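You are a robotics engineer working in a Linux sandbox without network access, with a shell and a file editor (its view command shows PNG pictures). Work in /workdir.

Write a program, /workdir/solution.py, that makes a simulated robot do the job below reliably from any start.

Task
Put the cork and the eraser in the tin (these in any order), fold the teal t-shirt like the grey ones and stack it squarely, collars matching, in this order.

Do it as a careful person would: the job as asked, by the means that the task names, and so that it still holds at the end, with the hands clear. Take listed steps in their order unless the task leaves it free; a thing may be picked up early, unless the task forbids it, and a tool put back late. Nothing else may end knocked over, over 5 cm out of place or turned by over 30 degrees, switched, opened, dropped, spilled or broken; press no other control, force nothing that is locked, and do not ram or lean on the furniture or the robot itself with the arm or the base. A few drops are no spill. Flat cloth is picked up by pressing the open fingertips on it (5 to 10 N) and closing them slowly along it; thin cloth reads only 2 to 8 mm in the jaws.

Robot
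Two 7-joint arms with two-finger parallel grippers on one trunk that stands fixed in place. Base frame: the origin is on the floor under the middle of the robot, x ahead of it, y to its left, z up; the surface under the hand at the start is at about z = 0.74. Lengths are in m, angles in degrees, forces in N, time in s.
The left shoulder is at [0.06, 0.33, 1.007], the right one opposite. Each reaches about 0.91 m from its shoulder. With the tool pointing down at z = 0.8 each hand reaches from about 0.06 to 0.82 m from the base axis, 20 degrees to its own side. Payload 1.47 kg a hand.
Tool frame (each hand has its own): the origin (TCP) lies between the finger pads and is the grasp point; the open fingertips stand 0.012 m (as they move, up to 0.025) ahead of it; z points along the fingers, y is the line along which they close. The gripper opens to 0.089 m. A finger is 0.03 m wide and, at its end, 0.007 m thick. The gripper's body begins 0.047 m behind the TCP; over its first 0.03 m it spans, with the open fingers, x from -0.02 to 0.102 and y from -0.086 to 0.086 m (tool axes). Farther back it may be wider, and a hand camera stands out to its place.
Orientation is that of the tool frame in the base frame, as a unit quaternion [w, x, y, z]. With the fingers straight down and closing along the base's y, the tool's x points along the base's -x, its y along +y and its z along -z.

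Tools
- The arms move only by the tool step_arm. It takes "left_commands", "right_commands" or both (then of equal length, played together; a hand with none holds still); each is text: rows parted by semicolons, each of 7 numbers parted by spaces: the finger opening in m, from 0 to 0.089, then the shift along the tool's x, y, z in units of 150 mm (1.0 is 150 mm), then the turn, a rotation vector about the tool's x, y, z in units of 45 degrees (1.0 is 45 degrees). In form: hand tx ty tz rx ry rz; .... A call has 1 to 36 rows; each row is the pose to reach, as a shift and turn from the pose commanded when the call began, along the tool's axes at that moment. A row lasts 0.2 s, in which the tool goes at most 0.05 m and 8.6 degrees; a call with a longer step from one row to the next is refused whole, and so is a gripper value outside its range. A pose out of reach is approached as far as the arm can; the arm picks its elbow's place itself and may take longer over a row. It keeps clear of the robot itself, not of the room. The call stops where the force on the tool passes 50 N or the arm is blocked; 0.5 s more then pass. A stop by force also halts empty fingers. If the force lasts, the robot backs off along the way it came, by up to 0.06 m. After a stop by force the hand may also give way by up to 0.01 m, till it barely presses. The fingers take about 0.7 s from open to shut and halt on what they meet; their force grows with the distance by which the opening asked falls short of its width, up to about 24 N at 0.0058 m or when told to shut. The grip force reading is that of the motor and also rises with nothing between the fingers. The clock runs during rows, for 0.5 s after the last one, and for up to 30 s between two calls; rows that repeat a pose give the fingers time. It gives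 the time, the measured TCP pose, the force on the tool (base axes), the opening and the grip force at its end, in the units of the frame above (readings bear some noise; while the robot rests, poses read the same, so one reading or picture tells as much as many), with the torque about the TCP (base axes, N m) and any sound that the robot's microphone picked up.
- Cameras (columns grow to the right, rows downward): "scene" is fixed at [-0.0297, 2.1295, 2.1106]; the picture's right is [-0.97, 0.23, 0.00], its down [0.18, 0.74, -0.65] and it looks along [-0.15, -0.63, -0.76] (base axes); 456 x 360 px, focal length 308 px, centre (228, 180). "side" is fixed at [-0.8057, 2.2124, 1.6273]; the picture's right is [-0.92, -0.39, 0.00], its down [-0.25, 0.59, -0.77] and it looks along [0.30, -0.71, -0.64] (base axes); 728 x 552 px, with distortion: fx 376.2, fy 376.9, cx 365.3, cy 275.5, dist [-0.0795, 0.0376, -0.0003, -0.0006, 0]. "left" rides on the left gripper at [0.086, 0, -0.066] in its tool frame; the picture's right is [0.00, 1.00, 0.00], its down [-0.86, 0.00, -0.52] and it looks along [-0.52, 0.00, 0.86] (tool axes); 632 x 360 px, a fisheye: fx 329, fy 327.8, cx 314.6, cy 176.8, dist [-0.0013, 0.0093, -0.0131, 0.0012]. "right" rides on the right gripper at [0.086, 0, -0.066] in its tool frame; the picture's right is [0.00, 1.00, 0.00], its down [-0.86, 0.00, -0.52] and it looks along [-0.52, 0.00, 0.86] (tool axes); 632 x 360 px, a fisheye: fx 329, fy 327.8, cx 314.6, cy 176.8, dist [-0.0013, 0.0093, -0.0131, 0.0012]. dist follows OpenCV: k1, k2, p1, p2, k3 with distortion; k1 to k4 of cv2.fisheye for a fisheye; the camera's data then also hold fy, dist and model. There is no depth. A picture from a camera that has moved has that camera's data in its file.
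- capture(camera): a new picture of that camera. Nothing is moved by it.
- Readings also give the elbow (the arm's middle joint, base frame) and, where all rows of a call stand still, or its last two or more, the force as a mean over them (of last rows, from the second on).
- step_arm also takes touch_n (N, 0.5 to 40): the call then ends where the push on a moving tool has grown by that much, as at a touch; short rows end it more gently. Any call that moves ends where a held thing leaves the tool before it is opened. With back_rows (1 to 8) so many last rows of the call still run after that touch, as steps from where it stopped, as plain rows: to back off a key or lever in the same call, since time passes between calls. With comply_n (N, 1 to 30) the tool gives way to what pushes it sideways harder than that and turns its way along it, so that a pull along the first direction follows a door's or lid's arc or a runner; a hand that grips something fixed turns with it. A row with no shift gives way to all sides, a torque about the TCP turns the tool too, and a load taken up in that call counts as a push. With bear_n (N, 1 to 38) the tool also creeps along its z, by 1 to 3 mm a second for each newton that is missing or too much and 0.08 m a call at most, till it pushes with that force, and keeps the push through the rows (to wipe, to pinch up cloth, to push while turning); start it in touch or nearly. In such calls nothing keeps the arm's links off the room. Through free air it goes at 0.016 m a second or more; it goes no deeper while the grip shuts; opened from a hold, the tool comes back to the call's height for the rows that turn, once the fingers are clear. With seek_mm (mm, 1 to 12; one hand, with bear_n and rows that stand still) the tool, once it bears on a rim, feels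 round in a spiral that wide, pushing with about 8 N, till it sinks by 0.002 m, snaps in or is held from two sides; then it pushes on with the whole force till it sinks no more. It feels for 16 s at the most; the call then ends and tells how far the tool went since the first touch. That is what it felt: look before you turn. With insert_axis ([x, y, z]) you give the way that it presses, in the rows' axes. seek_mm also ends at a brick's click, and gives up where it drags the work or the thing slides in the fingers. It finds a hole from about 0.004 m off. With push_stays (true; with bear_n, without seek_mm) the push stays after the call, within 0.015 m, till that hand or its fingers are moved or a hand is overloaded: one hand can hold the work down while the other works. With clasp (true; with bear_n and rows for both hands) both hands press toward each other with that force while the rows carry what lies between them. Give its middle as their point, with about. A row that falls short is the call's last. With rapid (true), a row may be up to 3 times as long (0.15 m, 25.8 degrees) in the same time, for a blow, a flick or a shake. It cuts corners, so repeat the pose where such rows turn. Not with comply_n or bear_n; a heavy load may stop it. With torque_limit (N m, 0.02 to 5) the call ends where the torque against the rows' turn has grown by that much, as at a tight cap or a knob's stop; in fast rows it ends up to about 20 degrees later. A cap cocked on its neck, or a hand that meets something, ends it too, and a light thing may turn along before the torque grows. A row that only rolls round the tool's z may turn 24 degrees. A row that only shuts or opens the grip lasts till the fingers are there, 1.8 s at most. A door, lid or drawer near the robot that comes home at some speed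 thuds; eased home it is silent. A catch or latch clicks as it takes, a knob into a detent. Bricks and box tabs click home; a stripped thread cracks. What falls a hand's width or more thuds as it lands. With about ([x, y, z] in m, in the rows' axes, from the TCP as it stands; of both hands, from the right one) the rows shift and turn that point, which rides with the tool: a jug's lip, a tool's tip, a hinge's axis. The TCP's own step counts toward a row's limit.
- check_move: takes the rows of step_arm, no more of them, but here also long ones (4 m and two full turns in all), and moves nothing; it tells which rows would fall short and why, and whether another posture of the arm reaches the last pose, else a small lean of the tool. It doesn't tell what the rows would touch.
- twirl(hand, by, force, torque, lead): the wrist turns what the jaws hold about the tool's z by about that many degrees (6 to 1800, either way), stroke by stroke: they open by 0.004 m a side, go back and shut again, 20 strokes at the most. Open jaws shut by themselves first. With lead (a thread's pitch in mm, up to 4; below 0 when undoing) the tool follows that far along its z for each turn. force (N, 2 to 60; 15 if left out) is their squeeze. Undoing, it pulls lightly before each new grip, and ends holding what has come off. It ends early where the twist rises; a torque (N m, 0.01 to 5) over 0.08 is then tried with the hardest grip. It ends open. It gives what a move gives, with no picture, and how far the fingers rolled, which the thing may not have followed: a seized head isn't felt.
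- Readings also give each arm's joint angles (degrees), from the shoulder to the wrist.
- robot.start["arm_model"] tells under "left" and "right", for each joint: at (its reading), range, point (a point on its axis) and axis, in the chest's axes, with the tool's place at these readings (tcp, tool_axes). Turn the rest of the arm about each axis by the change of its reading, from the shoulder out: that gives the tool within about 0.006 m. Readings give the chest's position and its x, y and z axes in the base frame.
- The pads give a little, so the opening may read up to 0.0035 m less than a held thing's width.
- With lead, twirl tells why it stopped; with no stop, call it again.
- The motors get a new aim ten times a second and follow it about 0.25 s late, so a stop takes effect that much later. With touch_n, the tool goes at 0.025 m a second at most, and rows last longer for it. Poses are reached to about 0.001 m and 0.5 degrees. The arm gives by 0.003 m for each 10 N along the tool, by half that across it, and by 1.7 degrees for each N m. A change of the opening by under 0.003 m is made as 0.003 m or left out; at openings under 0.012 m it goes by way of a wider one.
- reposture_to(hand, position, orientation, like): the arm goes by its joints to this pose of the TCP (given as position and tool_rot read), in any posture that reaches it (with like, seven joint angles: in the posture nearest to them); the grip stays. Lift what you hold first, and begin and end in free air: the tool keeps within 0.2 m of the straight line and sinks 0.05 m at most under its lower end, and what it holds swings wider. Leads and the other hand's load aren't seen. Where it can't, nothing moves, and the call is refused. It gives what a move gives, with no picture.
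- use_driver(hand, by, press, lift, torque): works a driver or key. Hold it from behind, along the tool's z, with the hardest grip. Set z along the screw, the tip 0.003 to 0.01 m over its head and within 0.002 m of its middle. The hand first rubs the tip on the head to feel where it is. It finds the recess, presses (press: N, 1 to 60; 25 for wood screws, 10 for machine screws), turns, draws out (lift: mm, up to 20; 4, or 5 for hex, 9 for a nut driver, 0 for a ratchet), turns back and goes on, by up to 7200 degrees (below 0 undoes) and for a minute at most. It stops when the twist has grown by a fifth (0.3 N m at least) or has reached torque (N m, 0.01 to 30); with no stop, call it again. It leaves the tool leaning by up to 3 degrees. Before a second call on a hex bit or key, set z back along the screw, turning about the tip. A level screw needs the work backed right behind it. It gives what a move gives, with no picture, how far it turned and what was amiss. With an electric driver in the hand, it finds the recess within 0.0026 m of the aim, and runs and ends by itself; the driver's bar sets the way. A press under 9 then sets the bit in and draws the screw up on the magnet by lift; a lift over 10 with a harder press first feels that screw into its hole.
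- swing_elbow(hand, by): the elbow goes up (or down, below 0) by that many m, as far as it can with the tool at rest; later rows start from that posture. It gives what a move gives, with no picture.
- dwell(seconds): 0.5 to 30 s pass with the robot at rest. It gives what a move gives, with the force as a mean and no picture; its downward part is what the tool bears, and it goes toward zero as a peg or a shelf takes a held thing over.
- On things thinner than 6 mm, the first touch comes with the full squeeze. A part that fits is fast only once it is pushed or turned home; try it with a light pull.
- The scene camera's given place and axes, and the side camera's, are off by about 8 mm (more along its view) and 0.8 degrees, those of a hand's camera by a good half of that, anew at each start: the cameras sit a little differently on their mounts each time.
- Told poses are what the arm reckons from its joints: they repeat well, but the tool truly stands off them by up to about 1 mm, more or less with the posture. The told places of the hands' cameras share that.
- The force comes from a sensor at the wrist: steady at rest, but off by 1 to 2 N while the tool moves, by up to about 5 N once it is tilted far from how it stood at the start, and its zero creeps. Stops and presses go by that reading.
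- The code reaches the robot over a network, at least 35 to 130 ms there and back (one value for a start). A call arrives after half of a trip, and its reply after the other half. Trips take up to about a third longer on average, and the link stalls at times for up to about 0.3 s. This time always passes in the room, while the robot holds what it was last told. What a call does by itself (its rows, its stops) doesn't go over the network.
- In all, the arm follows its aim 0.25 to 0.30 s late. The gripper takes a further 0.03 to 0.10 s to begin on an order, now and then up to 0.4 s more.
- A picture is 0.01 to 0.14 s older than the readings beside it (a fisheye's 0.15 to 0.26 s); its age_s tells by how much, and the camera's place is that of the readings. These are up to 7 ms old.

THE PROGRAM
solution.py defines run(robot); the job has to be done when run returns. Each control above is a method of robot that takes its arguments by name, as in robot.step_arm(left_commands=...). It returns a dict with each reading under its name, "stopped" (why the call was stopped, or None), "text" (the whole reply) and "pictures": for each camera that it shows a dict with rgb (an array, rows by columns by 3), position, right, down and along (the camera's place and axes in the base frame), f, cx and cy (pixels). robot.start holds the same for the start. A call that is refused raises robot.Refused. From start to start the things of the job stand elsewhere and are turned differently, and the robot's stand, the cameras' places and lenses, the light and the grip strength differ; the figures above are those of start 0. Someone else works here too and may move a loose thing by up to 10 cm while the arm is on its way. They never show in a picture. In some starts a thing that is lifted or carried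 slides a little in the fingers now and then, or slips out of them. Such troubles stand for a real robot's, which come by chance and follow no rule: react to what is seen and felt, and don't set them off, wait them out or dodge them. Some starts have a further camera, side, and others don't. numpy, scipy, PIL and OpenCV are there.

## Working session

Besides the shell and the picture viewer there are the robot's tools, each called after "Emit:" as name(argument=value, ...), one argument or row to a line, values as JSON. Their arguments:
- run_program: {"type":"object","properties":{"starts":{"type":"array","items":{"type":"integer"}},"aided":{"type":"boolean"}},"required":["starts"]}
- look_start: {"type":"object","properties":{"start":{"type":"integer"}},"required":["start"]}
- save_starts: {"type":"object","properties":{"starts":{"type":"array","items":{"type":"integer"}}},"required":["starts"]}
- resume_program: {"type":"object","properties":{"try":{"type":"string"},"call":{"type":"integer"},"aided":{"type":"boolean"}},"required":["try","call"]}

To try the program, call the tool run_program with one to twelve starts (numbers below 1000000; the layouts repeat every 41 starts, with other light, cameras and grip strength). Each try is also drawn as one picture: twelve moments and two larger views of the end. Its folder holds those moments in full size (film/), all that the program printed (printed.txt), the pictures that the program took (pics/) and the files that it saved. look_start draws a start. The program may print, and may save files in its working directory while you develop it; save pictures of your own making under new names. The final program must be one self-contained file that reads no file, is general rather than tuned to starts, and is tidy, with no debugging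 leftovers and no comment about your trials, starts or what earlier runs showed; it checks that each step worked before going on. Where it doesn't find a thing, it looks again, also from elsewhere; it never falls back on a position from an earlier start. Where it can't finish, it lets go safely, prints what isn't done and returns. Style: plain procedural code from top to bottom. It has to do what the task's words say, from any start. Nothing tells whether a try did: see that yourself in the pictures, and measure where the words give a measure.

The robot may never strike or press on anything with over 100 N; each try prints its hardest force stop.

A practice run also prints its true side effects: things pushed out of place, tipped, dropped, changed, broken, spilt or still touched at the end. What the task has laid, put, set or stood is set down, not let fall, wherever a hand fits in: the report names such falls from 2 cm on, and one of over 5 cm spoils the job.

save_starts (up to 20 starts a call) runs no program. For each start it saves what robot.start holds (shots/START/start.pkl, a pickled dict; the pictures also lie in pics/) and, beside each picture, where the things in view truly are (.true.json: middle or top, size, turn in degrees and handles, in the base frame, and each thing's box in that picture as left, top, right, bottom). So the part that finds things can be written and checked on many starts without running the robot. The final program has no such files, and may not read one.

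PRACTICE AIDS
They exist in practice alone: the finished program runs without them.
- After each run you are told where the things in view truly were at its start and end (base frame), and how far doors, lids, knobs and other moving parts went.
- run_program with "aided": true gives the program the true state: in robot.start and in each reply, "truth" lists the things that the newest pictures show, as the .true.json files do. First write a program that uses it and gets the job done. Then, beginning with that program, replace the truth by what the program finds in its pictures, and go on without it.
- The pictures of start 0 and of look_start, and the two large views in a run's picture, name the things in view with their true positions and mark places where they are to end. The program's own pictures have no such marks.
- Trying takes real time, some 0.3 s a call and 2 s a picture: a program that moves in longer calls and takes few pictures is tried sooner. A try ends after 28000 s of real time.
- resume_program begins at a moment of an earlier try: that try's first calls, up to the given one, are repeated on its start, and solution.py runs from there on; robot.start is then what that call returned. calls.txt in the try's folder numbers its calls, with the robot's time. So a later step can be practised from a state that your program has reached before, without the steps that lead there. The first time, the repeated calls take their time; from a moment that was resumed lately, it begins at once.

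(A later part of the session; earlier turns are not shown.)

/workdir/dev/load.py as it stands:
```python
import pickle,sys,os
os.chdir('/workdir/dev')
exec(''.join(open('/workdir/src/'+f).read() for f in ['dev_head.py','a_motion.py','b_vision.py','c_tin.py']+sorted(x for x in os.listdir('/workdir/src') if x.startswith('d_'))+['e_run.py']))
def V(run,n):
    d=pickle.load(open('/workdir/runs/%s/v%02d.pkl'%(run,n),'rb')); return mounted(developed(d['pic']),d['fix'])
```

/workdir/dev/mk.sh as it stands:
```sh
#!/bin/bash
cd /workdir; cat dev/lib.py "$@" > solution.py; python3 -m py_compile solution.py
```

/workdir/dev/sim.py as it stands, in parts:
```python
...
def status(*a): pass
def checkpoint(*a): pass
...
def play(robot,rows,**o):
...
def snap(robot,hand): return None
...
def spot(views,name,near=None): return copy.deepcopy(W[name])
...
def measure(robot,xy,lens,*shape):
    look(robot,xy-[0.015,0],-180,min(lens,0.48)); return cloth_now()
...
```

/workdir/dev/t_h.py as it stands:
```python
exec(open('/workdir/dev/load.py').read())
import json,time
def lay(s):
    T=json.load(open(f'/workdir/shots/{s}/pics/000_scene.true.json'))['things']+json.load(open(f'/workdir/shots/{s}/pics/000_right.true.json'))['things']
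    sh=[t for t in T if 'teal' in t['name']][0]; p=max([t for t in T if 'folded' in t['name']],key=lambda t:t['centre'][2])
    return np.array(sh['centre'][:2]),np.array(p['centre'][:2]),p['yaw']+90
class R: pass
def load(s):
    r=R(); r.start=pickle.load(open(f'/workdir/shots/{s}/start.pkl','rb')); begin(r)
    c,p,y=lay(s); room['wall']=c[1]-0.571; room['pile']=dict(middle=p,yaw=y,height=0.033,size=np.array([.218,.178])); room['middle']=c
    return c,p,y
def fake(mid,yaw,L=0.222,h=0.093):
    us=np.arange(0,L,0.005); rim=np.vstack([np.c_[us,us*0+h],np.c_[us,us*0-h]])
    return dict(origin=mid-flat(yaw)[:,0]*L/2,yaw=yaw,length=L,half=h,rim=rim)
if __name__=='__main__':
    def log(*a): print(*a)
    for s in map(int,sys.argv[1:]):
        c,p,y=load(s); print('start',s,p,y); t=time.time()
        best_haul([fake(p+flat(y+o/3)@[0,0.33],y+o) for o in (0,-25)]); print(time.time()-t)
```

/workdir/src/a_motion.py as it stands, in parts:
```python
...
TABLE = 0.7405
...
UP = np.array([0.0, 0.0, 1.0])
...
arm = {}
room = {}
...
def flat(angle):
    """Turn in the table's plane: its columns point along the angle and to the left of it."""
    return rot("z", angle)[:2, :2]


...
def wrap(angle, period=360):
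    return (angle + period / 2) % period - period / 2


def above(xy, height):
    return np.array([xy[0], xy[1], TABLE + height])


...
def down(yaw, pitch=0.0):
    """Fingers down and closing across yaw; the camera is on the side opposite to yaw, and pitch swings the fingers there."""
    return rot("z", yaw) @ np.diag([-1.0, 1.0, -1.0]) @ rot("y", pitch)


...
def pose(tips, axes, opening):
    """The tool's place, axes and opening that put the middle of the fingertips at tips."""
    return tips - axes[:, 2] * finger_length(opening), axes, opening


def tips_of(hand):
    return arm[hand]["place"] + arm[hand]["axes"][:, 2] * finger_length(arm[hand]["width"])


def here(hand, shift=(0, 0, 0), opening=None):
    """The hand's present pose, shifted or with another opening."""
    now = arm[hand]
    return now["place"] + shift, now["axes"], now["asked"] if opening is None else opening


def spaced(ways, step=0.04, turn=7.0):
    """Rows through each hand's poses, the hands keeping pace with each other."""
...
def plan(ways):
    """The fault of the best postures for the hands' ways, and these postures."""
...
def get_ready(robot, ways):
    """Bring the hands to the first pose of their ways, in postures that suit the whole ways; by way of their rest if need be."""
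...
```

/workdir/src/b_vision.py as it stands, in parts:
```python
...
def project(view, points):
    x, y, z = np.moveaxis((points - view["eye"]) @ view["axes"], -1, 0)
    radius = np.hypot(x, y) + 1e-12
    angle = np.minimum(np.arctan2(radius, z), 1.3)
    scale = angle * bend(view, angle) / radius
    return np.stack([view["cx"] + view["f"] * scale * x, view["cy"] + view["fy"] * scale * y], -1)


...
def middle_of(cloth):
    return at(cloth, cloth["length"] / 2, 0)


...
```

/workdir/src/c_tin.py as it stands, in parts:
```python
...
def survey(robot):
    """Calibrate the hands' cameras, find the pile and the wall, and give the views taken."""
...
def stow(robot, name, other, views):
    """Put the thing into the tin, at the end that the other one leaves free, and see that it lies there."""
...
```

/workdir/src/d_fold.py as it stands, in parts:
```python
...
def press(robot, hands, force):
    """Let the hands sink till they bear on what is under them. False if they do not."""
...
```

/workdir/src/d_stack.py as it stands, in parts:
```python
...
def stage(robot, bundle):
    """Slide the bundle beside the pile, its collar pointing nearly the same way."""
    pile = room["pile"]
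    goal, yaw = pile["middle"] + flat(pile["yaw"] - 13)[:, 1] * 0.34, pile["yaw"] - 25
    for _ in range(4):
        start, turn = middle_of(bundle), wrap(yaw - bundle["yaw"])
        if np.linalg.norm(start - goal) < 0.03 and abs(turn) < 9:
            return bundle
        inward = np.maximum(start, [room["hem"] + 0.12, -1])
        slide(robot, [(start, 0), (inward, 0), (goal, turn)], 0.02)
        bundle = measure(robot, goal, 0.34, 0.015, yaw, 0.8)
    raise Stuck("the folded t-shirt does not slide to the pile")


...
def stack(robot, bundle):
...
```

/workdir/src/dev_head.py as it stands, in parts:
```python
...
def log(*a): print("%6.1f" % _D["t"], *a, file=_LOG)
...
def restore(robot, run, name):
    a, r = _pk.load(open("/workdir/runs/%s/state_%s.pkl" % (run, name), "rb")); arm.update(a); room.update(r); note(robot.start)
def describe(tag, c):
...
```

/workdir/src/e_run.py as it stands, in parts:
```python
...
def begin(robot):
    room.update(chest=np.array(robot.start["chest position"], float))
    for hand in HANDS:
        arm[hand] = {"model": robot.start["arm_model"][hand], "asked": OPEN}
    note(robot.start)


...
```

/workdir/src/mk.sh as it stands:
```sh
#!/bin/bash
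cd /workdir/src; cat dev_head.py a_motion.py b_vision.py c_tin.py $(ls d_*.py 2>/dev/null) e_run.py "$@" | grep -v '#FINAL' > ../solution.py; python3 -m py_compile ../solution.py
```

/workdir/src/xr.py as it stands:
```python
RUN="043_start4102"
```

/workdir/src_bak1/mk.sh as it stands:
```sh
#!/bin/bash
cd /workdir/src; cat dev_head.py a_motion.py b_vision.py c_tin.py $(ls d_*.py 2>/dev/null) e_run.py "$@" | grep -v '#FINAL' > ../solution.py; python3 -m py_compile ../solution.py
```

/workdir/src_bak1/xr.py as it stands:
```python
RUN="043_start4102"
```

```bash
cd /workdir; cat > src/x11.py <<'EOF'
_move, _gf = move, grips_for
_S = {"name": None, "dropped": set(), "relay": False}
def move(robot, ways, step=0.04, turn=7.0, wait=0, **o):
    if step == 0.03 and "right" in ways and len(ways["right"]) == 3 and _S["name"] not in _S["dropped"] and _S["drop"]:
        _S["dropped"].add(_S["name"])
        rows = spaced({"right": [here("right"), *ways["right"]]}, step, turn)["right"][1:]
        k = int(len(rows) * _S["rng"].uniform(0.2, 0.95))
        play(robot, {"right": rows[:k - 3] + [(p, a, 0.045) for p, a, g in rows[k - 3:k]]})
        _move(robot, {"right": [here("right", 0.01 * UP, 0)]}); log("!! dropped", _S["name"], tips_of("right"))
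        return False
    return _move(robot, ways, step, turn, wait, **o)
def grips_for(hand, name, thing, goal):
    if hand == "right" and name == "eraser" and _S["force"] and not _S["relay"]: return []
    return _gf(hand, name, thing, goal)
_sd = set_down
def set_down(robot, hand, xy, height):
    if hand == "left": _S["relay"] = True
    return _sd(robot, hand, xy, height)
def run(robot):
    begin(robot)
    try:
        views = survey(robot); c = spot(views, "cork")
        _S["rng"] = np.random.default_rng(int(room["pile"]["middle"][0] * 1e4))
        _S["force"] = c is None or c["middle"][0] < 0.3; _S["drop"] = not _S["force"]
        for n, o in (("cork", "eraser"), ("eraser", "cork")):
            _S["name"] = n; stow(robot, n, o, views)
    except Stuck as e: print(e)
EOF
src/mk.sh x11.py
```

```text
(no output)
```

Emit:
run_program(
  starts=[37,2,7,23],
  aided=true,
)

```text
start 37: the program ran to its end; ended at 119 s after 69 calls; force stops 0; side effects: none; picture: runs/052_start37/film.png
truly, at the start (base frame, m): cork middle [0.255, -0.208, 0.757], turned -103.0 degrees; tin top [0.698, -0.328, 0.744], turned -56.0 degrees; eraser middle [0.274, 0.293, 0.748], turned -137.0 degrees; teal t-shirt middle [0.471, 0.07, 0.742], its own corners (two of the hem, then the upper outer ends) [[0.24, -0.096, 0.742], [0.239, 0.237, 0.742], [0.586, 0.323, 0.743], [0.586, -0.182, 0.743]], the middle of its top edge [0.674, 0.07, 0.742], 100% lying open; folded grey t-shirt middle [0.403, -0.363, 0.771], turned -95.0 degrees; folded grey t-shirt middle [0.413, -0.365, 0.75], turned -98.0 degrees; tin middle [0.698, -0.328, 0.75], turned -56.0 degrees
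truly, at the end (base frame, m): cork middle [0.718, -0.353, 0.761], turned 42.0 degrees; tin top [0.698, -0.328, 0.744], turned -56.0 degrees; eraser middle [0.679, -0.295, 0.752], turned -176.0 degrees; teal t-shirt middle [0.471, 0.07, 0.742], its own corners (two of the hem, then the upper outer ends) [[0.24, -0.096, 0.742], [0.239, 0.237, 0.742], [0.586, 0.323, 0.743], [0.586, -0.182, 0.743]], the middle of its top edge [0.674, 0.07, 0.742], 100% lying open; tin middle [0.698, -0.328, 0.75], turned -56.0 degrees; folded grey t-shirt middle [0.403, -0.363, 0.771], turned -95.0 degrees; folded grey t-shirt middle [0.413, -0.365, 0.75], turned -98.0 degrees; drip tray middle [0.265, 0.629, 0.746], turned -90.0 degrees; wooden painting handle middle [0.348, 0.503, 0.768], turned -90.0 degrees; thimble cup middle [0.27, 0.493, 0.753], turned -90.0 degrees; thimble cup middle [0.27, 0.431, 0.753], turned -90.0 degrees; red round brush middle [0.282, 0.822, 0.756], turned 1.0 degrees; palette middle [0.343, 0.433, 0.749], turned -90.0 degrees; red round brush middle [0.324, 0.822, 0.756], turned 1.0 degrees; model cradle middle [0.436, 0.46, 0.747], turned -90.0 degrees; coal store middle [0.532, 0.49, 0.774], turned -90.0 degrees

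start 2: the program ran to its end; ended at 119 s after 75 calls; force stops 0; side effects: none; picture: runs/052_start2/film.png
truly, at the start (base frame, m): cork middle [0.505, -0.217, 0.757], turned -6.0 degrees; tin top [0.695, -0.352, 0.744], turned -79.0 degrees; eraser middle [0.407, 0.319, 0.748], turned 170.0 degrees; teal t-shirt middle [0.521, 0.02, 0.742], its own corners (two of the hem, then the upper outer ends) [[0.29, -0.146, 0.742], [0.289, 0.187, 0.742], [0.636, 0.273, 0.743], [0.636, -0.232, 0.743]], the middle of its top edge [0.724, 0.02, 0.742], 100% lying open; folded grey t-shirt middle [0.438, -0.415, 0.771], turned -95.0 degrees; folded grey t-shirt middle [0.448, -0.417, 0.75], turned -98.0 degrees; palette middle [0.393, 0.383, 0.749], turned -90.0 degrees; model cradle middle [0.486, 0.41, 0.747], turned -90.0 degrees; thimble cup middle [0.32, 0.381, 0.753], turned -90.0 degrees; coal store middle [0.582, 0.44, 0.774], turned -90.0 degrees; tin middle [0.695, -0.352, 0.75], turned -79.0 degrees; wooden painting handle middle [0.398, 0.453, 0.768], turned -90.0 degrees
truly, at the end (base frame, m): cork middle [0.704, -0.381, 0.761], turned -10.0 degrees; tin top [0.696, -0.352, 0.744], turned -79.0 degrees; eraser middle [0.691, -0.314, 0.752], turned 2.0 degrees; teal t-shirt middle [0.521, 0.02, 0.742], its own corners (two of the hem, then the upper outer ends) [[0.29, -0.146, 0.742], [0.289, 0.187, 0.742], [0.636, 0.273, 0.743], [0.636, -0.232, 0.743]], the middle of its top edge [0.724, 0.02, 0.742], 100% lying open; tin middle [0.696, -0.352, 0.75], turned -79.0 degrees; folded grey t-shirt middle [0.438, -0.415, 0.771], turned -95.0 degrees; folded grey t-shirt middle [0.448, -0.417, 0.75], turned -98.0 degrees; drip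 tray middle [0.315, 0.579, 0.746], turned -90.0 degrees; purple brush middle [0.374, 0.566, 0.756], turned 1.0 degrees; red round brush middle [0.332, 0.772, 0.756], turned 1.0 degrees; thimble cup middle [0.32, 0.443, 0.753], turned -90.0 degrees; red round brush middle [0.374, 0.772, 0.756], turned 1.0 degrees; wooden painting handle middle [0.398, 0.453, 0.768], turned -90.0 degrees; thimble cup middle [0.32, 0.381, 0.753], turned -90.0 degrees; palette middle [0.393, 0.383, 0.749], turned -90.0 degrees; stubby brown paint pot middle [0.435, 0.877, 0.775], turned -90.0 degrees

start 7: the program ran to its end; ended at 117 s after 75 calls; force stops 0; side effects: none; picture: runs/052_start7/film.png
truly, at the start (base frame, m): cork middle [0.388, -0.223, 0.757], turned -51.0 degrees; tin top [0.759, -0.398, 0.744], turned -112.0 degrees; eraser middle [0.423, 0.314, 0.748], turned 24.0 degrees; teal t-shirt middle [0.571, 0.02, 0.742], its own corners (two of the hem, then the upper outer ends) [[0.34, -0.146, 0.742], [0.339, 0.187, 0.742], [0.686, 0.273, 0.743], [0.686, -0.232, 0.743]], the middle of its top edge [0.774, 0.02, 0.742], 100% lying open; palette middle [0.443, 0.383, 0.749], turned -90.0 degrees; thimble cup middle [0.37, 0.381, 0.753], turned -90.0 degrees; folded grey t-shirt middle [0.5, -0.417, 0.771], turned -89.0 degrees; folded grey t-shirt middle [0.51, -0.413, 0.75], turned -91.0 degrees; wooden painting handle middle [0.448, 0.453, 0.768], turned -90.0 degrees; model cradle middle [0.536, 0.41, 0.747], turned -90.0 degrees; thimble cup middle [0.37, 0.443, 0.753], turned -90.0 degrees; coal store middle [0.632, 0.44, 0.774], turned -90.0 degrees
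truly, at the end (base frame, m): cork middle [0.75, -0.425, 0.757], turned -169.0 degrees; tin top [0.759, -0.398, 0.744], turned -112.0 degrees; eraser middle [0.774, -0.362, 0.752], turned -3.0 degrees; teal t-shirt middle [0.571, 0.02, 0.742], its own corners (two of the hem, then the upper outer ends) [[0.34, -0.146, 0.742], [0.34, 0.187, 0.742], [0.686, 0.272, 0.743], [0.686, -0.232, 0.743]], the middle of its top edge [0.774, 0.02, 0.742], 100% lying open; tin middle [0.759, -0.398, 0.75], turned -112.0 degrees; folded grey t-shirt middle [0.5, -0.417, 0.771], turned -89.0 degrees; folded grey t-shirt middle [0.51, -0.413, 0.75], turned -91.0 degrees; drip tray middle [0.365, 0.579, 0.746], turned -90.0 degrees; purple brush middle [0.424, 0.566, 0.756], turned 1.0 degrees; red round brush middle [0.382, 0.772, 0.756], turned 1.0 degrees; thimble cup middle [0.37, 0.443, 0.753], turned -90.0 degrees; red round brush middle [0.424, 0.772, 0.756], turned 1.0 degrees; wooden painting handle middle [0.448, 0.453, 0.768], turned -90.0 degrees; thimble cup middle [0.37, 0.381, 0.753], turned -90.0 degrees

start 23: the program ran to its end; ended at 118 s after 75 calls; force stops 0; side effects: none; picture: runs/052_start23/film.png
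truly, at the start (base frame, m): cork middle [0.464, -0.141, 0.757], turned -129.0 degrees; tin top [0.721, -0.338, 0.744], turned -56.0 degrees; eraser middle [0.342, 0.345, 0.748], turned -121.0 degrees; teal t-shirt middle [0.521, 0.07, 0.742], its own corners (two of the hem, then the upper outer ends) [[0.29, -0.096, 0.742], [0.289, 0.237, 0.742], [0.636, 0.323, 0.743], [0.636, -0.182, 0.743]], the middle of its top edge [0.724, 0.07, 0.742], 100% lying open; folded grey t-shirt middle [0.407, -0.366, 0.771], turned -92.0 degrees; folded grey t-shirt middle [0.417, -0.365, 0.75], turned -94.0 degrees; tin middle [0.721, -0.338, 0.75], turned -56.0 degrees; palette middle [0.393, 0.433, 0.749], turned -90.0 degrees; thimble cup middle [0.32, 0.431, 0.753], turned -90.0 degrees; model cradle middle [0.486, 0.46, 0.747], turned -90.0 degrees
truly, at the end (base frame, m): cork middle [0.736, -0.359, 0.757], turned 169.0 degrees; tin top [0.722, -0.338, 0.744], turned -56.0 degrees; eraser middle [0.704, -0.303, 0.752], turned -178.0 degrees; teal t-shirt middle [0.521, 0.07, 0.742], its own corners (two of the hem, then the upper outer ends) [[0.29, -0.096, 0.742], [0.289, 0.237, 0.742], [0.636, 0.323, 0.743], [0.636, -0.182, 0.742]], the middle of its top edge [0.724, 0.07, 0.742], 100% lying open; tin middle [0.722, -0.338, 0.75], turned -56.0 degrees; folded grey t-shirt middle [0.407, -0.366, 0.771], turned -92.0 degrees; folded grey t-shirt middle [0.417, -0.365, 0.75], turned -94.0 degrees; drip tray middle [0.315, 0.629, 0.746], turned -90.0 degrees; purple brush middle [0.374, 0.616, 0.756], turned 1.0 degrees; thimble cup middle [0.32, 0.493, 0.753], turned -90.0 degrees; wooden painting handle middle [0.398, 0.503, 0.768], turned -90.0 degrees; thimble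 cup middle [0.32, 0.431, 0.753], turned -90.0 degrees; red round brush middle [0.332, 0.822, 0.756], turned 1.0 degrees; red round brush middle [0.374, 0.822, 0.756], turned 1.0 degrees; palette middle [0.393, 0.433, 0.749], turned -90.0 degrees; model cradle middle [0.486, 0.46, 0.747], turned -90.0 degrees
```

```bash
cd /workdir; for s in 37 7 23; do echo == $s; grep "dropped\|hover\|gripp\|set down\|after carry\| grip \|!!" runs/052_start$s/log.txt | sed "s/'rank.*//; s/array//" | cut -c1-130; done
```

```text
== 37
  24.6 grip 16 right 37.5
  34.1 hover cork [ 0.251  -0.2084] {'middle': ([ 0.2544, -0.2071]), 'yaw': 9.62985610961914, 
  39.2 gripped 0.0277
  50.1 set down at -0.0005
  56.5 after carry cork [ 0.717  -0.3519] {'middle': ([ 0.72  , -0.3538]), 'yaw': 178.80950927734375, 
  60.0 grip 8 left 41.25
  64.7 hover eraser [0.2718 0.2924] {'middle': ([0.2741, 0.293 ]), 'yaw': 42.725467681884766, 
  69.5 gripped 0.0213
  78.0 set down at -0.0002
  87.2 after carry eraser [0.3619 0.2891] None
  90.2 grip 1 right 0.0
  95.8 hover eraser [0.3618 0.2898] {'middle': ([0.3626, 0.2881]), 'yaw': 142.26378631591797, 
 100.8 gripped 0.0213
 111.9 set down at -0.0001
 119.3 after carry eraser [ 0.6774 -0.2946] {'middle': ([ 0.6791, -0.2936]), 'yaw': 3.726423978805542, 
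== 7
  24.6 grip 1 right 0.0
  28.8 hover cork [ 0.3905 -0.2236] {'middle': ([ 0.3854, -0.2245]), 'yaw': 18.758548736572266, 
  34.4 gripped 0.0273
  37.9 !! dropped cork [ 0.5269 -0.2242  0.7991]
  42.1 after carry cork [ 0.5269 -0.2242] None
  44.2 grip 1 right 0.0
  47.2 hover cork [ 0.4548 -0.2503] {'middle': ([ 0.4564, -0.2504]), 'yaw': 86.74942779541016, 
  52.4 gripped 0.0351
  60.7 set down at 0.0006
  67.7 after carry cork [ 0.7443 -0.4253] {'middle': ([ 0.7504, -0.4256]), 'yaw': 89.6740951538086, 
  67.7 grip 1 right 12.0
  73.6 hover eraser [0.4223 0.3142] {'middle': ([0.4227, 0.3136]), 'yaw': 23.09623908996582, 
  78.4 gripped 0.0213
  83.7 !! dropped eraser [ 0.6277 -0.0413  0.8007]
  88.3 after carry eraser [ 0.6277 -0.0413] {'middle': ([0.5845, 0.0192]), 'yaw': 167.39635467529297, 
  90.8 grip 1 right 3.0
  95.3 hover eraser [0.588  0.0296] {'middle': ([0.5861, 0.027 ]), 'yaw': 10.998700141906738, 
 100.7 gripped 0.0213
 109.7 set down at -0.0047
 117.0 after carry eraser [ 0.7714 -0.3623] {'middle': ([ 0.7752, -0.3616]), 'yaw': 177.2612533569336, 
== 23
  22.8 grip 1 right 0.0
  26.6 hover cork [ 0.4659 -0.1421] {'middle': ([ 0.4608, -0.1423]), 'yaw': 24.91923713684082, 
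  31.4 gripped 0.0273
  35.8 !! dropped cork [ 0.6583 -0.2516  0.7993]
  40.6 after carry cork [ 0.6583 -0.2516] {'middle': ([ 0.6107, -0.2276]), 'yaw': 2.767245292663574, 
  43.1 grip 1 right 0.0
  46.6 hover cork [ 0.6103 -0.2124] {'middle': ([ 0.6129, -0.2138]), 'yaw': 83.57632446289062, 
  51.4 gripped 0.0405
  59.1 set down at 0.0004
  66.4 after carry cork [ 0.7414 -0.3601] {'middle': ([ 0.7354, -0.3582]), 'yaw': 71.20816802978516, 
  66.4 grip 1 right 7.0
  72.3 hover eraser [0.3416 0.3452] {'middle': ([0.3406, 0.3441]), 'yaw': 59.10835266113281, 
  77.5 gripped 0.0211
  83.4 !! dropped eraser [ 0.5912 -0.0908  0.8012]
  89.3 after carry eraser [ 0.5912 -0.0908] {'middle': ([ 0.5461, -0.0065]), 'yaw': 12.262909889221191, 
  91.8 grip 1 right 0.0
  96.5 hover eraser [ 0.5466 -0.0082] {'middle': ([ 0.5464, -0.0114]), 'yaw': 11.771368980407715, 
 101.3 gripped 0.0211
 109.2 set down at -0.0007
 118.1 after carry eraser [ 0.7019 -0.3029] {'middle': ([ 0.7046, -0.303 ]), 'yaw': 0.666318953037262, 
```

```bash
cd /workdir; grep -v "swing\|plan \|  left \|  end " runs/051_start351405/log.txt | cut -c1-190 | sed -n '/checkpoint strip/,/checkpoint bundle/p'
```

```text
 176.0 == checkpoint strip
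 183.8 picture v21
 183.8 still there? 226 [0.0022 0.003  0.0041]
 188.0 pressed | l tip=[0.6598 0.0394 0.0044] F=[-1.   1.   5.6] w=0.0400 | r tip=[ 0.66   -0.0947  0.0027] F=[-0.7 -1.5  6.4] w=0.0400
 190.7 pinched | l tip=[0.6406 0.0385 0.0052] F=[0.8 0.6 5.9] w=0.0025 | r tip=[ 0.6405 -0.0945  0.0038] F=[ 0.5 -0.5  5.4] w=0.0008
 203.1 picture v22
 203.1 cloth [ 0.5713 -0.0286] yaw 180.5 len 0.3323 half 0.0889
 204.6 picture v23
 204.6 cloth [ 0.2384 -0.0312] yaw 0.4 len 0.4411 half 0.0911
 211.5 picture v24
 211.5 still there? 242 [0.0026 0.0033 0.0038]
 216.6 pressed | l tip=[0.6622 0.0364 0.0037] F=[-1.3  1.4  6.7] w=0.0375 | r tip=[ 0.659  -0.096   0.0033] F=[-1.4 -1.5  7. ] w=0.0405
 219.2 pinched | l tip=[0.6442 0.0364 0.0045] F=[1.6 0.5 5.9] w=0.0045 | r tip=[ 0.6406 -0.0956  0.0044] F=[1.5 0.2 5.8] w=0.0053
 221.9 tugged | l tip=[0.6989 0.0401 0.0088] F=[-0.6 -0.3  0.3] w=0.0025 | r tip=[ 0.6953 -0.0972  0.0084] F=[-0.4  0.   0.7] w=0.0025
 229.1 over | l tip=[0.3085 0.0357 0.0251] F=[0.5 0.1 0.4] w=0.0025 | r tip=[ 0.314  -0.0967  0.0267] F=[-0.4  0.   0.7] w=0.0025
 242.6 picture v25
 242.6 cloth [ 0.4908 -0.0249] yaw 180.3 len 0.2246 half 0.0926
 242.6 == checkpoint bundle
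```

```bash
cd /workdir; grep -h "set down at" runs/04[1-9]*/log.txt runs/05[01]*/log.txt | awk '{print $NF}' | sort -n | tr '\n' ' '; echo; grep -h "gripped" runs/04[1-9]*/log.txt runs/05[01]*/log.txt | awk '{print $NF}' | sort -n | uniq -c | tr '\n' ' '; echo; grep -il "slip\|slid in\|left the tool\|leaves the" runs/*/calls.txt runs/*/log.txt runs/*/printed.txt 2>/dev/null | head; head -c 600 runs/051_start351405/calls.txt; ls runs/051_start351405
```

```text
-0.0050 -0.0050 -0.0043 -0.0043 -0.0041 -0.0041 -0.0040 -0.0037 -0.0035 -0.0034 -0.0034 -0.0025 -0.0019 -0.0018 -0.0015 -0.0014 -0.0013 -0.0013 -0.0012 -0.0010 -0.0010 -0.0008 -0.0007 -0.0007 -0.0007 -0.0006 -0.0006 -0.0006 -0.0005 -0.0005 -0.0004 -0.0004 -0.0004 -0.0004 -0.0004 -0.0003 -0.0003 -0.0003 -0.0003 -0.0003 -0.0003 -0.0003 -0.0002 -0.0002 -0.0002 -0.0001 -0.0000 0.0000 0.0000 0.0001 0.0001 0.0001 0.0002 0.0002 0.0002 0.0003 0.0005 0.0006 0.0006 0.0006 0.0008 0.0011 0.0012 0.0013 0.0014 0.0020 0.0026 0.0036 
      5 0.0211       7 0.0212       9 0.0213       1 0.0215       2 0.0217       1 0.0266       3 0.0267       3 0.0268       1 0.0269       1 0.0271      13 0.0272       3 0.0273       6 0.0274       4 0.0275       1 0.0276       6 0.0277       3 0.0425       1 0.0428 
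runs/044_start4102/log.txt
runs/008_start0/printed.txt
1 3.0 s reposture_to
2 5.3 s reposture_to
3 5.4 s capture
4 8.8 s reposture_to
5 8.8 s capture
6 11.2 s reposture_to
7 11.2 s capture
8 15.8 s reposture_to
9 15.9 s capture
10 17.2 s reposture_to
11 17.2 s capture
12 23.4 s reposture_to
13 23.4 s capture
14 26.4 s reposture_to
15 27.7 s step_arm
16 27.8 s capture
17 28.8 s step_arm
18 28.8 s capture
19 31.3 s step_arm
20 32.5 s step_arm
21 36.5 s step_arm
22 38.7 s step_arm
23 40.5 s step_arm
24 41.9 s step_arm
25 43.0 s step_arm
26 44.2 s step_arm
27 46.2 s reposture_to
28 47.4 s step_arm
29 47.5 s capture
30 51.2 s reposture_to
31 52.3 s stecalls.txt
film
film.png
joints.pkl
log.txt
pics
printed.txt
solution.py
state_bundle.pkl
state_drawn.pkl
state_staged.pkl
state_strip.pkl
state_survey.pkl
state_tin.pkl
v01.pkl
v02.pkl
v03.pkl
v04.pkl
v05.pkl
v06.pkl
v07.pkl
v08.pkl
v09.pkl
v10.pkl
v11.pkl
v12.pkl
v13.pkl
v14.pkl
v15.pkl
v16.pkl
v17.pkl
v18.pkl
v19.pkl
v20.pkl
v21.pkl
v22.pkl
v23.pkl
v24.pkl
v25.pkl
v26.pkl
v27.pkl
v28.pkl
v29.pkl
v30.pkl
v31.pkl
```

```bash
cd /workdir; grep -i "slip\|slid in\|left the tool\|leaves the" runs/044_start4102/log.txt runs/008_start0/printed.txt | cut -c1-330; grep -h "play ended" runs/0[3-5]*/log.txt | sed 's/.*short [0-9.]* *//; s/row [0-9]*/row N/' | cut -c1-110 | sort | uniq -c | sort -rn | head
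```

```text
runs/044_start4102/log.txt: 340.8 play ended: short 0.0265 stopped in row 4 (right hand): the held thing left the tool; the commanded pose is now the measured one
runs/008_start0/printed.txt:stopped: stopped in row 5 (left hand): the held thing left the tool; the commanded pose is now the measured one
runs/008_start0/printed.txt:!! stopped in row 5 (left hand): the held thing left the tool; the commanded pose is now the measured one
runs/008_start0/printed.txt:half t=11.0 | l p=[0.6243 0.209  0.7997] F=[-0.1 -0.4 -0.2] w=0.0000 g=6.9 | r p=[0.3104 0.1461 0.7776] F=[ 0.2 -0.2  0.1] w=0.0014 g=10.9 stopped in row 5 (left hand): the held thing left the tool; the commanded pose is now the measured one
     88 stopped in row N (right hand): the force on the tool changed by as much as was asked; the commanded pose now l
      8 stopped in row N (right hand): the arm was blocked (forearm on something outside); the commanded pose is now t
      3 
      2 stopped in row N (left hand): the force on the tool changed by as much as was asked; the commanded pose now li
      1 stopped in row N (right hand): the held thing left the tool; the commanded pose is now the measured one
```

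```bash
cd /workdir; python3 - <<'EOF'
exec(open('/workdir/dev/t_h.py').read().split("if __name__")[0])
import glob
def log(*a): pass
tiles=[]
for run in ('051_start633761','051_start351405','051_start489891','051_start935797','050_start6184','050_start6180'):
    n=len(glob.glob('/workdir/runs/%s/v*.pkl'%run))
    a,r=pickle.load(open('/workdir/runs/%s/state_drawn.pkl'%run,'rb'))
    L=open('/workdir/runs/%s/log.txt'%run).read().split('\n')
    i=max(k for k,l in enumerate(L) if 'checkpoint staged' in l); m=[int(l.split('v')[-1]) for l in L[:i] if ' picture v' in l][-1]
    col=[]
    for k,mid,yaw,h in ((m,middle_of(r['bundle']),r['bundle']['yaw'],0.015),(n-1,r['pile']['middle'],r['pile']['yaw'],0.057)):
        v=V(run,k); st=np.arange(-150,150)*0.001
        xy=mid+np.stack(np.meshgrid(-st,-st,indexing='ij'),-1)@flat(yaw).T
        px=project(v,np.dstack([xy,np.full(xy.shape[:2],TABLE+h)])).astype(np.float32)
        im=cv2.remap(v['rgb'],px[...,0],px[...,1],cv2.INTER_CUBIC)
        im=np.ascontiguousarray(im); cv2.rectangle(im,(150-94,150-114),(150+94,150+114),(255,0,0),1); col.append(im)
    tiles.append(np.vstack(col))
cv2.imwrite('/workdir/dev/m.jpg',np.hstack(tiles)[...,::-1])
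EOF
```

```text
(no output)
```

View /workdir/dev/m.jpg

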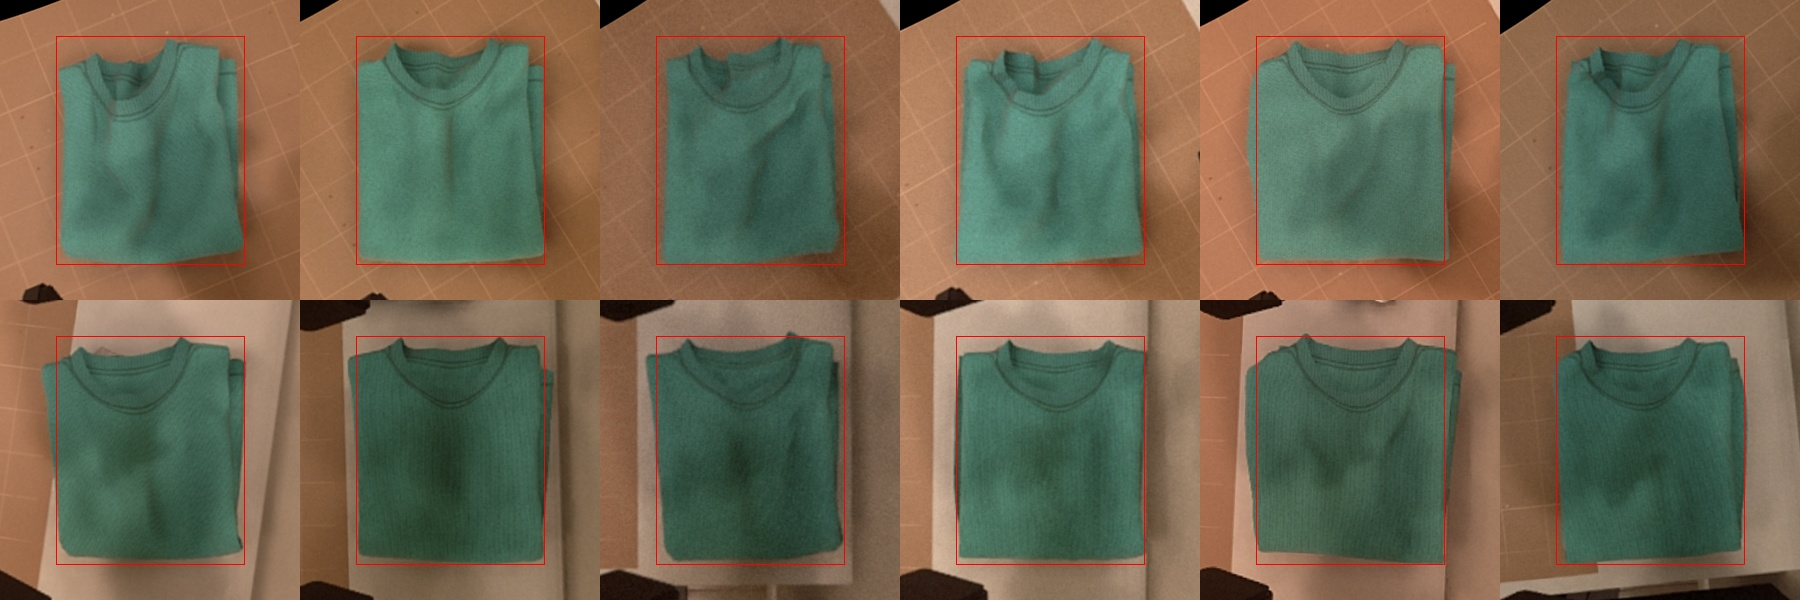

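```bash
cd /workdir; cat > dev/rect.py <<'EOF'
# rectified views: after collar fold, staged, final
exec(open('/workdir/dev/t_h.py').read().split("if __name__")[0])
import glob
def log(*a): pass
tiles=[]
runs=[r for a in sys.argv[2:] for r in sorted(glob.glob('/workdir/runs/%s*'%a)) if glob.glob(r+'/state_drawn.pkl')]
for path in runs:
    run=path.split('/')[-1]; L=open(path+'/log.txt').read().split('\n')
    def before(tag):
        i=max(k for k,l in enumerate(L) if tag in l); return [int(l.split('v')[-1]) for l in L[:i] if ' picture v' in l][-1]
    S=lambda n:pickle.load(open(path+'/state_%s.pkl'%n,'rb'))[1]
    items=[]
    for c in sys.argv[1]:
        if c=='b': b=S('bundle')['bundle']; items.append((before('checkpoint bundle'),middle_of(b),b['yaw'],0.015))
        if c=='s': b=S('staged')['bundle']; items.append((before('checkpoint staged'),middle_of(b),b['yaw'],0.015))
        if c=='f': p=S('drawn')['pile']; items.append((before(' stacked '),p['middle'],p['yaw']-1.3,0.057))
    col=[]
    for k,mid,yaw,h in items:
        v=V(run,k); st=np.arange(-130,130)*0.001
        xy=mid+np.stack(np.meshgrid(-st,-st[10:-10],indexing='ij'),-1)@flat(yaw).T
        px=project(v,np.dstack([xy,np.full(xy.shape[:2],TABLE+h)])).astype(np.float32)
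        im=np.ascontiguousarray(cv2.remap(v['rgb'],px[...,0],px[...,1],cv2.INTER_CUBIC))
        cv2.rectangle(im,(120-94,130-114),(120+94,130+114),(255,0,0),1); col.append(im)
    cv2.putText(col[0],run.split('start')[1],(2,12),0,0.45,(255,255,0),1); tiles.append(np.vstack(col))
N=8 if len(tiles)<=8 or len(tiles)>12 else 6
while len(tiles)>N and len(tiles)%N: tiles.append(tiles[0]*0)
cv2.imwrite('/workdir/dev/m.jpg',np.vstack([np.hstack(tiles[i:i+N]) for i in range(0,len(tiles),N)])[...,::-1])
EOF
python3 dev/rect.py bs 050 051
```

```text
(no output)
```

View /workdir/dev/m.jpg

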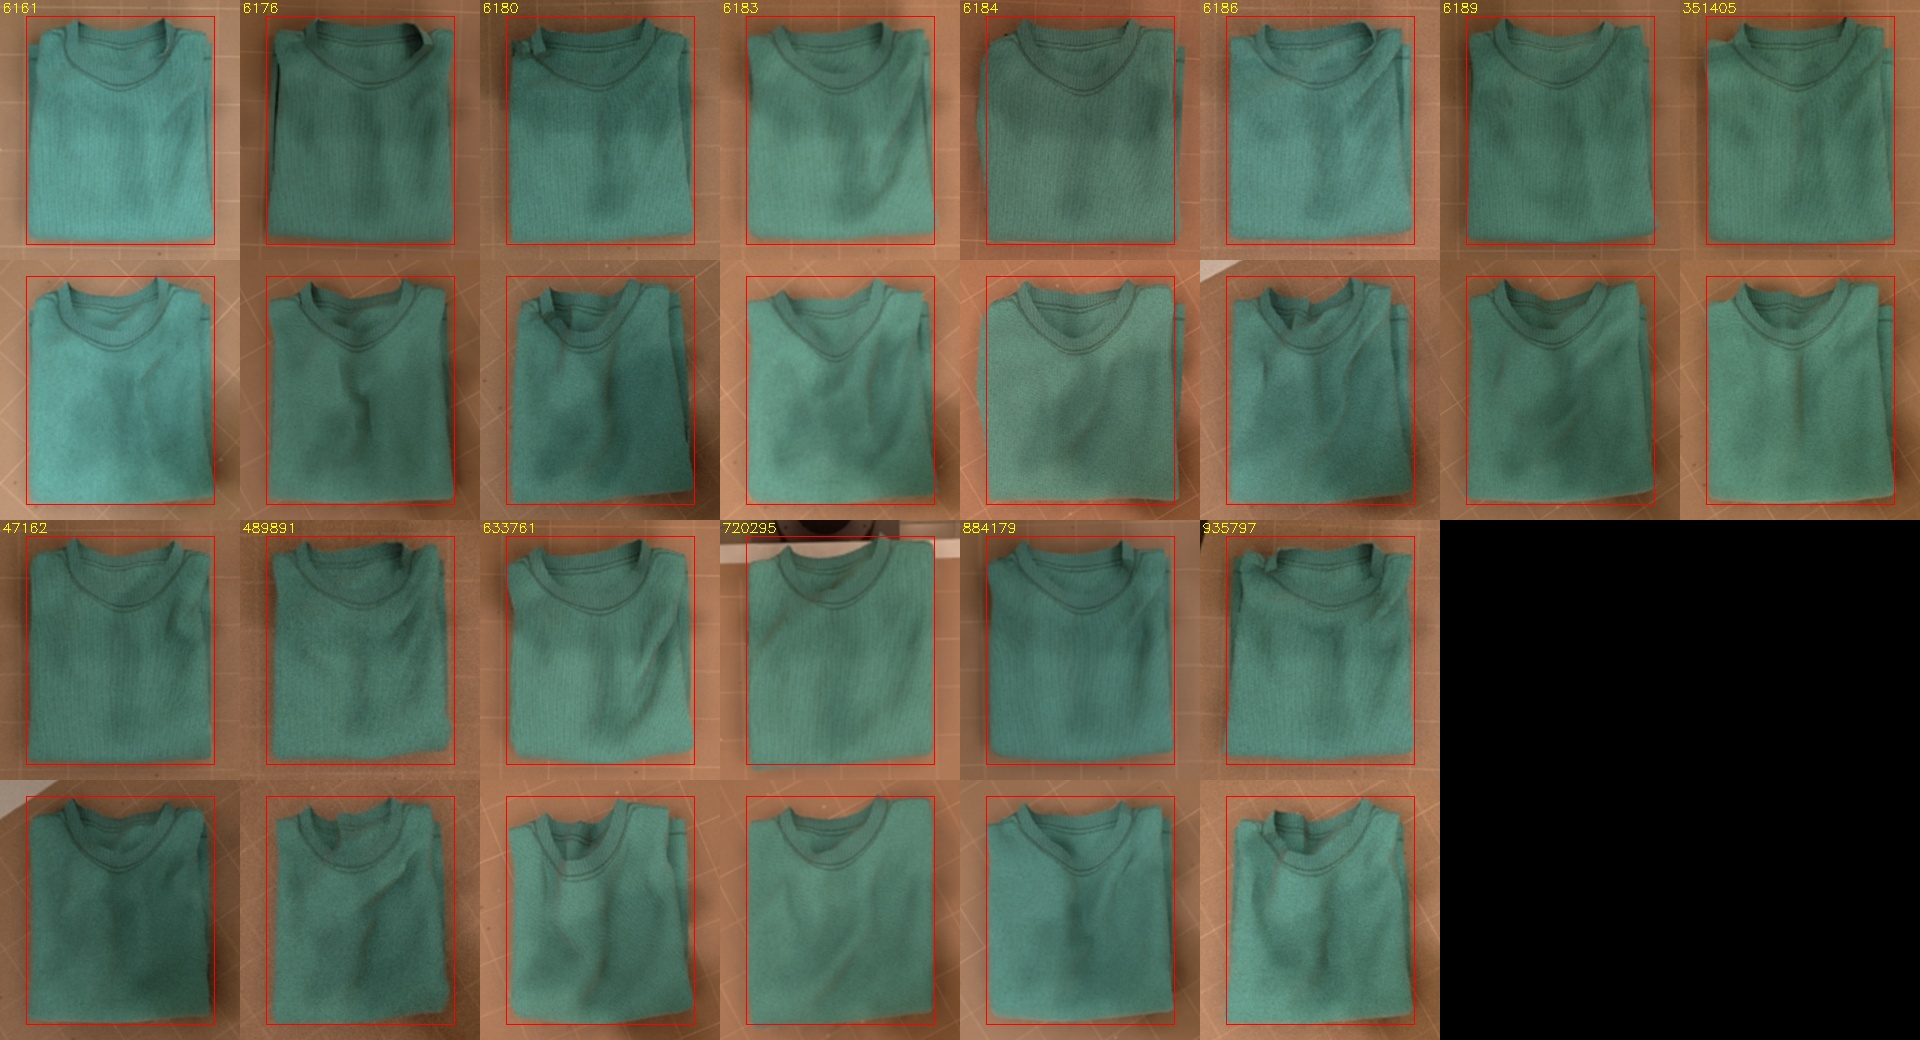

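```bash
cd /workdir; for r in runs/05[01]*; do [ -f $r/state_drawn.pkl ] && (echo -n "$(basename $r) "; sed -n '/checkpoint bundle/,/checkpoint staged/p' $r/log.txt | grep " pile {\| cloth " | sed "s/.*'middle': array(\(\[[^]]*\]\)), 'yaw': \([-0-9]*\.[0-9]\).*/pile \1 \2/; s/ len.*//; s/.*cloth//" | tr '\n' '|'; echo); done; cat > dev/callno.sh <<'EOF'
#!/bin/bash
t=$(grep "checkpoint $2" /workdir/runs/$1/log.txt | tail -1 | awk '{print $1}'); awk -v t=$t '$2<=t+0.01{n=$1} END{print n}' /workdir/runs/$1/calls.txt
EOF
chmod +x dev/callno.sh; dev/callno.sh 051_start633761 bundle; dev/callno.sh 050_start6184 strip
```

```text
050_start6161 pile [ 0.3644, -0.332 ] -16.7| [0.4505 0.0416] yaw -46.7|
050_start6176 pile [ 0.3448, -0.3762] 0.9| [0.3286 0.0255] yaw -40.0| [0.3182 0.0084] yaw -28.7|
050_start6180 pile [ 0.3557, -0.31  ] -5.7| [0.3771 0.0811] yaw -40.2| [0.3739 0.0737] yaw -35.3|
050_start6183 pile [ 0.4076, -0.3393] -8.6| [0.4446 0.0406] yaw -39.3|
050_start6184 pile [ 0.4002, -0.3682] 2.7| [0.3661 0.0183] yaw -30.4|
050_start6186 pile [ 0.4958, -0.3394] 2.4| [0.4615 0.0423] yaw -28.3|
050_start6189 pile [ 0.3703, -0.3576] -1.7| [0.3642 0.0293] yaw -34.3|
051_start351405 pile [ 0.4373, -0.4568] -1.5| [ 0.4239 -0.0707] yaw -31.2|
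051_start47162 pile [ 0.4671, -0.327 ] -4.8| [0.4793 0.0536] yaw -34.3|
051_start489891 pile [ 0.4073, -0.3659] -0.0| [0.3897 0.0237] yaw -34.0|
051_start633761 pile [ 0.4294, -0.343 ] 8.0| [0.3647 0.0489] yaw -31.6| [0.3566 0.035 ] yaw -22.1|
051_start720295 pile [ 0.5007, -0.4181] 2.4| [ 0.463  -0.0319] yaw -28.2|
051_start884179 pile [ 0.3973, -0.3683] -1.6| [0.3914 0.0174] yaw -33.1|
051_start935797 pile [ 0.3912, -0.37  ] 0.4| [0.3741 0.0164] yaw -34.0| [0.3689 0.0133] yaw -29.6|
113
96
```

```bash
cd /workdir; python3 - <<'EOF'
p='/workdir/src/d_stack.py'; s=open(p).read()
s=s.replace('''    """Slide the bundle beside the pile, its collar pointing nearly the same way."""''','''    """Slide the bundle beside the pile, its collar pointing nearly the same way.

    The lower layers lag behind the top one in a turn, so the hand turns too far and then back.
    """''')
s=s.replace('''[(start, 0), (inward, 0), (goal, turn)], 0.02)''','''[(start, 0), (inward, 0), (goal, 1.05 * turn + 10 * np.sign(turn)), (goal, 1.05 * turn - 2 * np.sign(turn))], 0.02)''')
open(p,'w').write(s)
EOF
cat > src/x12.py <<'EOF'
def run(robot):
    begin(robot); restore(robot, RUN, "bundle"); snap(robot, "right"); checkpoint("bundle")
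    stack(robot, room["bundle"])
EOF
echo 'RUN="051_start633761"' > src/xr.py; src/mk.sh xr.py x12.py
```

```text
(no output)
```

Emit:
resume_program(
  try="051_start633761",
  call=113,
)

```text
start 633761: the program ran to its end; ended at 297 s after 42 calls; force stops 0; side effects: none; picture: runs/053_start633761/film.png
truly, at the start (base frame, m): cork middle [0.396, -0.179, 0.757], turned -78.0 degrees; tin top [0.706, -0.255, 0.744], turned -108.0 degrees; eraser middle [0.245, 0.295, 0.748], turned -155.0 degrees; teal t-shirt middle [0.471, 0.07, 0.742], its own corners (two of the hem, then the upper outer ends) [[0.24, -0.096, 0.742], [0.239, 0.237, 0.742], [0.586, 0.323, 0.743], [0.586, -0.182, 0.743]], the middle of its top edge [0.674, 0.07, 0.742], 100% lying open; folded grey t-shirt middle [0.429, -0.343, 0.771], turned -83.0 degrees; folded grey t-shirt middle [0.441, -0.334, 0.75], turned -86.0 degrees; tin middle [0.706, -0.255, 0.75], turned -108.0 degrees; palette middle [0.343, 0.433, 0.749], turned -90.0 degrees; model cradle middle [0.436, 0.46, 0.747], turned -90.0 degrees; thimble cup middle [0.27, 0.431, 0.753], turned -90.0 degrees; coal store middle [0.532, 0.49, 0.774], turned -90.0 degrees; wooden painting handle middle [0.348, 0.503, 0.768], turned -90.0 degrees
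truly, at the end (base frame, m): cork middle [0.701, -0.284, 0.761], turned -98.0 degrees; tin top [0.706, -0.255, 0.744], turned -108.0 degrees; eraser middle [0.719, -0.218, 0.752], turned -170.0 degrees; teal t-shirt middle [0.423, -0.34, 0.794], its own corners (two of the hem, then the upper outer ends) [[0.524, -0.299, 0.792], [0.519, -0.362, 0.789], [0.445, -0.295, 0.8], [0.43, -0.289, 0.799]], the middle of its top edge [0.523, -0.316, 0.791], 27% lying open; folded grey t-shirt middle [0.429, -0.343, 0.771], turned -83.0 degrees; folded grey t-shirt middle [0.441, -0.334, 0.75], turned -86.0 degrees; purple brush middle [0.324, 0.616, 0.756], turned 1.0 degrees; drip tray middle [0.265, 0.629, 0.746], turned -90.0 degrees; wooden painting handle middle [0.348, 0.503, 0.768], turned -90.0 degrees; thimble cup middle [0.27, 0.493, 0.753], turned -90.0 degrees; thimble cup middle [0.27, 0.431, 0.753], turned -90.0 degrees; red round brush middle [0.282, 0.822, 0.756], turned 1.0 degrees; palette middle [0.343, 0.433, 0.749], turned -90.0 degrees; red round brush middle [0.324, 0.822, 0.756], turned 1.0 degrees; tin middle [0.706, -0.255, 0.75], turned -108.0 degrees; model cradle middle [0.436, 0.46, 0.747], turned -90.0 degrees
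```

```bash
cd /workdir; grep " cloth \| stacked\|OFF\|slid\|pressed" runs/053_start633761/log.txt | cut -c1-180; python3 dev/rect.py bsf 051_start633761 053
```

```text
 232.7 pressed | l tip=[0.2501 0.6197 0.3147] F=[-0.2  0.5  0. ] w=0.0260 | r tip=[0.3824 0.0694 0.0143] F=[0.1 0.  2.9] w=0.0800
 244.9 slid | l tip=[0.2501 0.6196 0.3147] F=[ 0.   0.2 -0.1] w=0.0260 | r tip=[ 0.4572 -0.0046  0.0103] F=[-0.6  0.6  4.1] w=0.0800
 253.0 cloth [0.3549 0.0342] yaw -23.4 len 0.2186 half 0.0880
 267.6 pressed | l tip=[ 0.3593 -0.0442  0.0078] F=[-2.3  1.5  5.1] w=0.0549 | r tip=[ 0.4837 -0.0911  0.0071] F=[-0.1 -0.8  4.7] w=0.0549
 297.1 stacked [ 0.3237 -0.3556] yaw 7.9 len 0.2162 half 0.0939
 297.1 OFF [0.0018 0.0022] -0.353771485949645
```

View /workdir/dev/m.jpg

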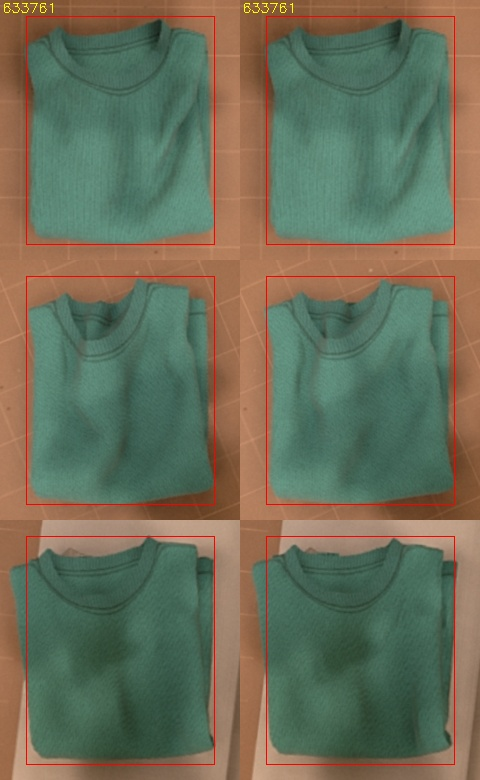

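```bash
cd /workdir; cat > src/x12.py <<'EOF'
import inspect
def slide2(robot, stops, height, yaws, force, opening=0.08, turn=5):
    path = stops[:1]
    for (start, before), (goal, after) in zip(stops, stops[1:]):
        count = int(abs(after - before) // 60) + int(np.linalg.norm(goal - start) > 0.002 or after != before)
        path += [(start + f * (goal - start), before + f * (after - before)) for f in np.arange(1, count + 1) / max(count, 1)]
    options = []
    for yaw in yaws:
        way = [pose(above(xy, height), down(yaw + t), opening) for xy, t in path]
        way.insert(0, (way[0][0] + 0.09 * UP, *way[0][1:]))
        options.append((plan({"right": way})[0], way))
    log("options", [o[0] for o in options])
    way = min(options, key=lambda option: option[0])[1]
    get_ready(robot, {"right": way})
    move(robot, {"right": [(way[1][0] + 0.02 * UP, *way[1][1:])]}, wait=1)
    move(robot, {"right": way[1:2]}, step=0.01, wait=1)
    if press(robot, ["right"], force):
        for place, axes, opening in way[2:]:
            move(robot, {"right": [(np.append(place[:2], arm["right"]["place"][2]), axes, opening)]}, step=0.008, turn=turn, bear_n=force)
    status("slid")
    move(robot, {"right": [here("right", 0.03 * UP)]}, step=0.015)
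def run(robot):
    begin(robot); restore(robot, RUN, "bundle"); snap(robot, "right"); checkpoint("bundle")
    bundle, pile = room["bundle"], room["pile"]
    goal, yaw = pile["middle"] + flat(pile["yaw"] - 13)[:, 1] * 0.34, pile["yaw"] - 25
    start, turn = middle_of(bundle) + SHIFT * flat(bundle["yaw"])[:, 0], wrap(yaw - bundle["yaw"])
    slide2(robot, [(start, 0), (goal + SHIFT * flat(yaw)[:, 0], 1.04 * turn)], 0.02, **OPT)
    room["bundle"] = measure(robot, goal, 0.34, 0.015, yaw, 0.8); log("want", goal, yaw, middle_of(room["bundle"])); checkpoint("staged"); checkpoint("drawn")
EOF
echo 'RUN="051_start633761"; SHIFT=0.0; OPT=dict(yaws=(-90,-270),force=4)' > src/xr.py; src/mk.sh xr.py x12.py
```

```text
(no output)
```

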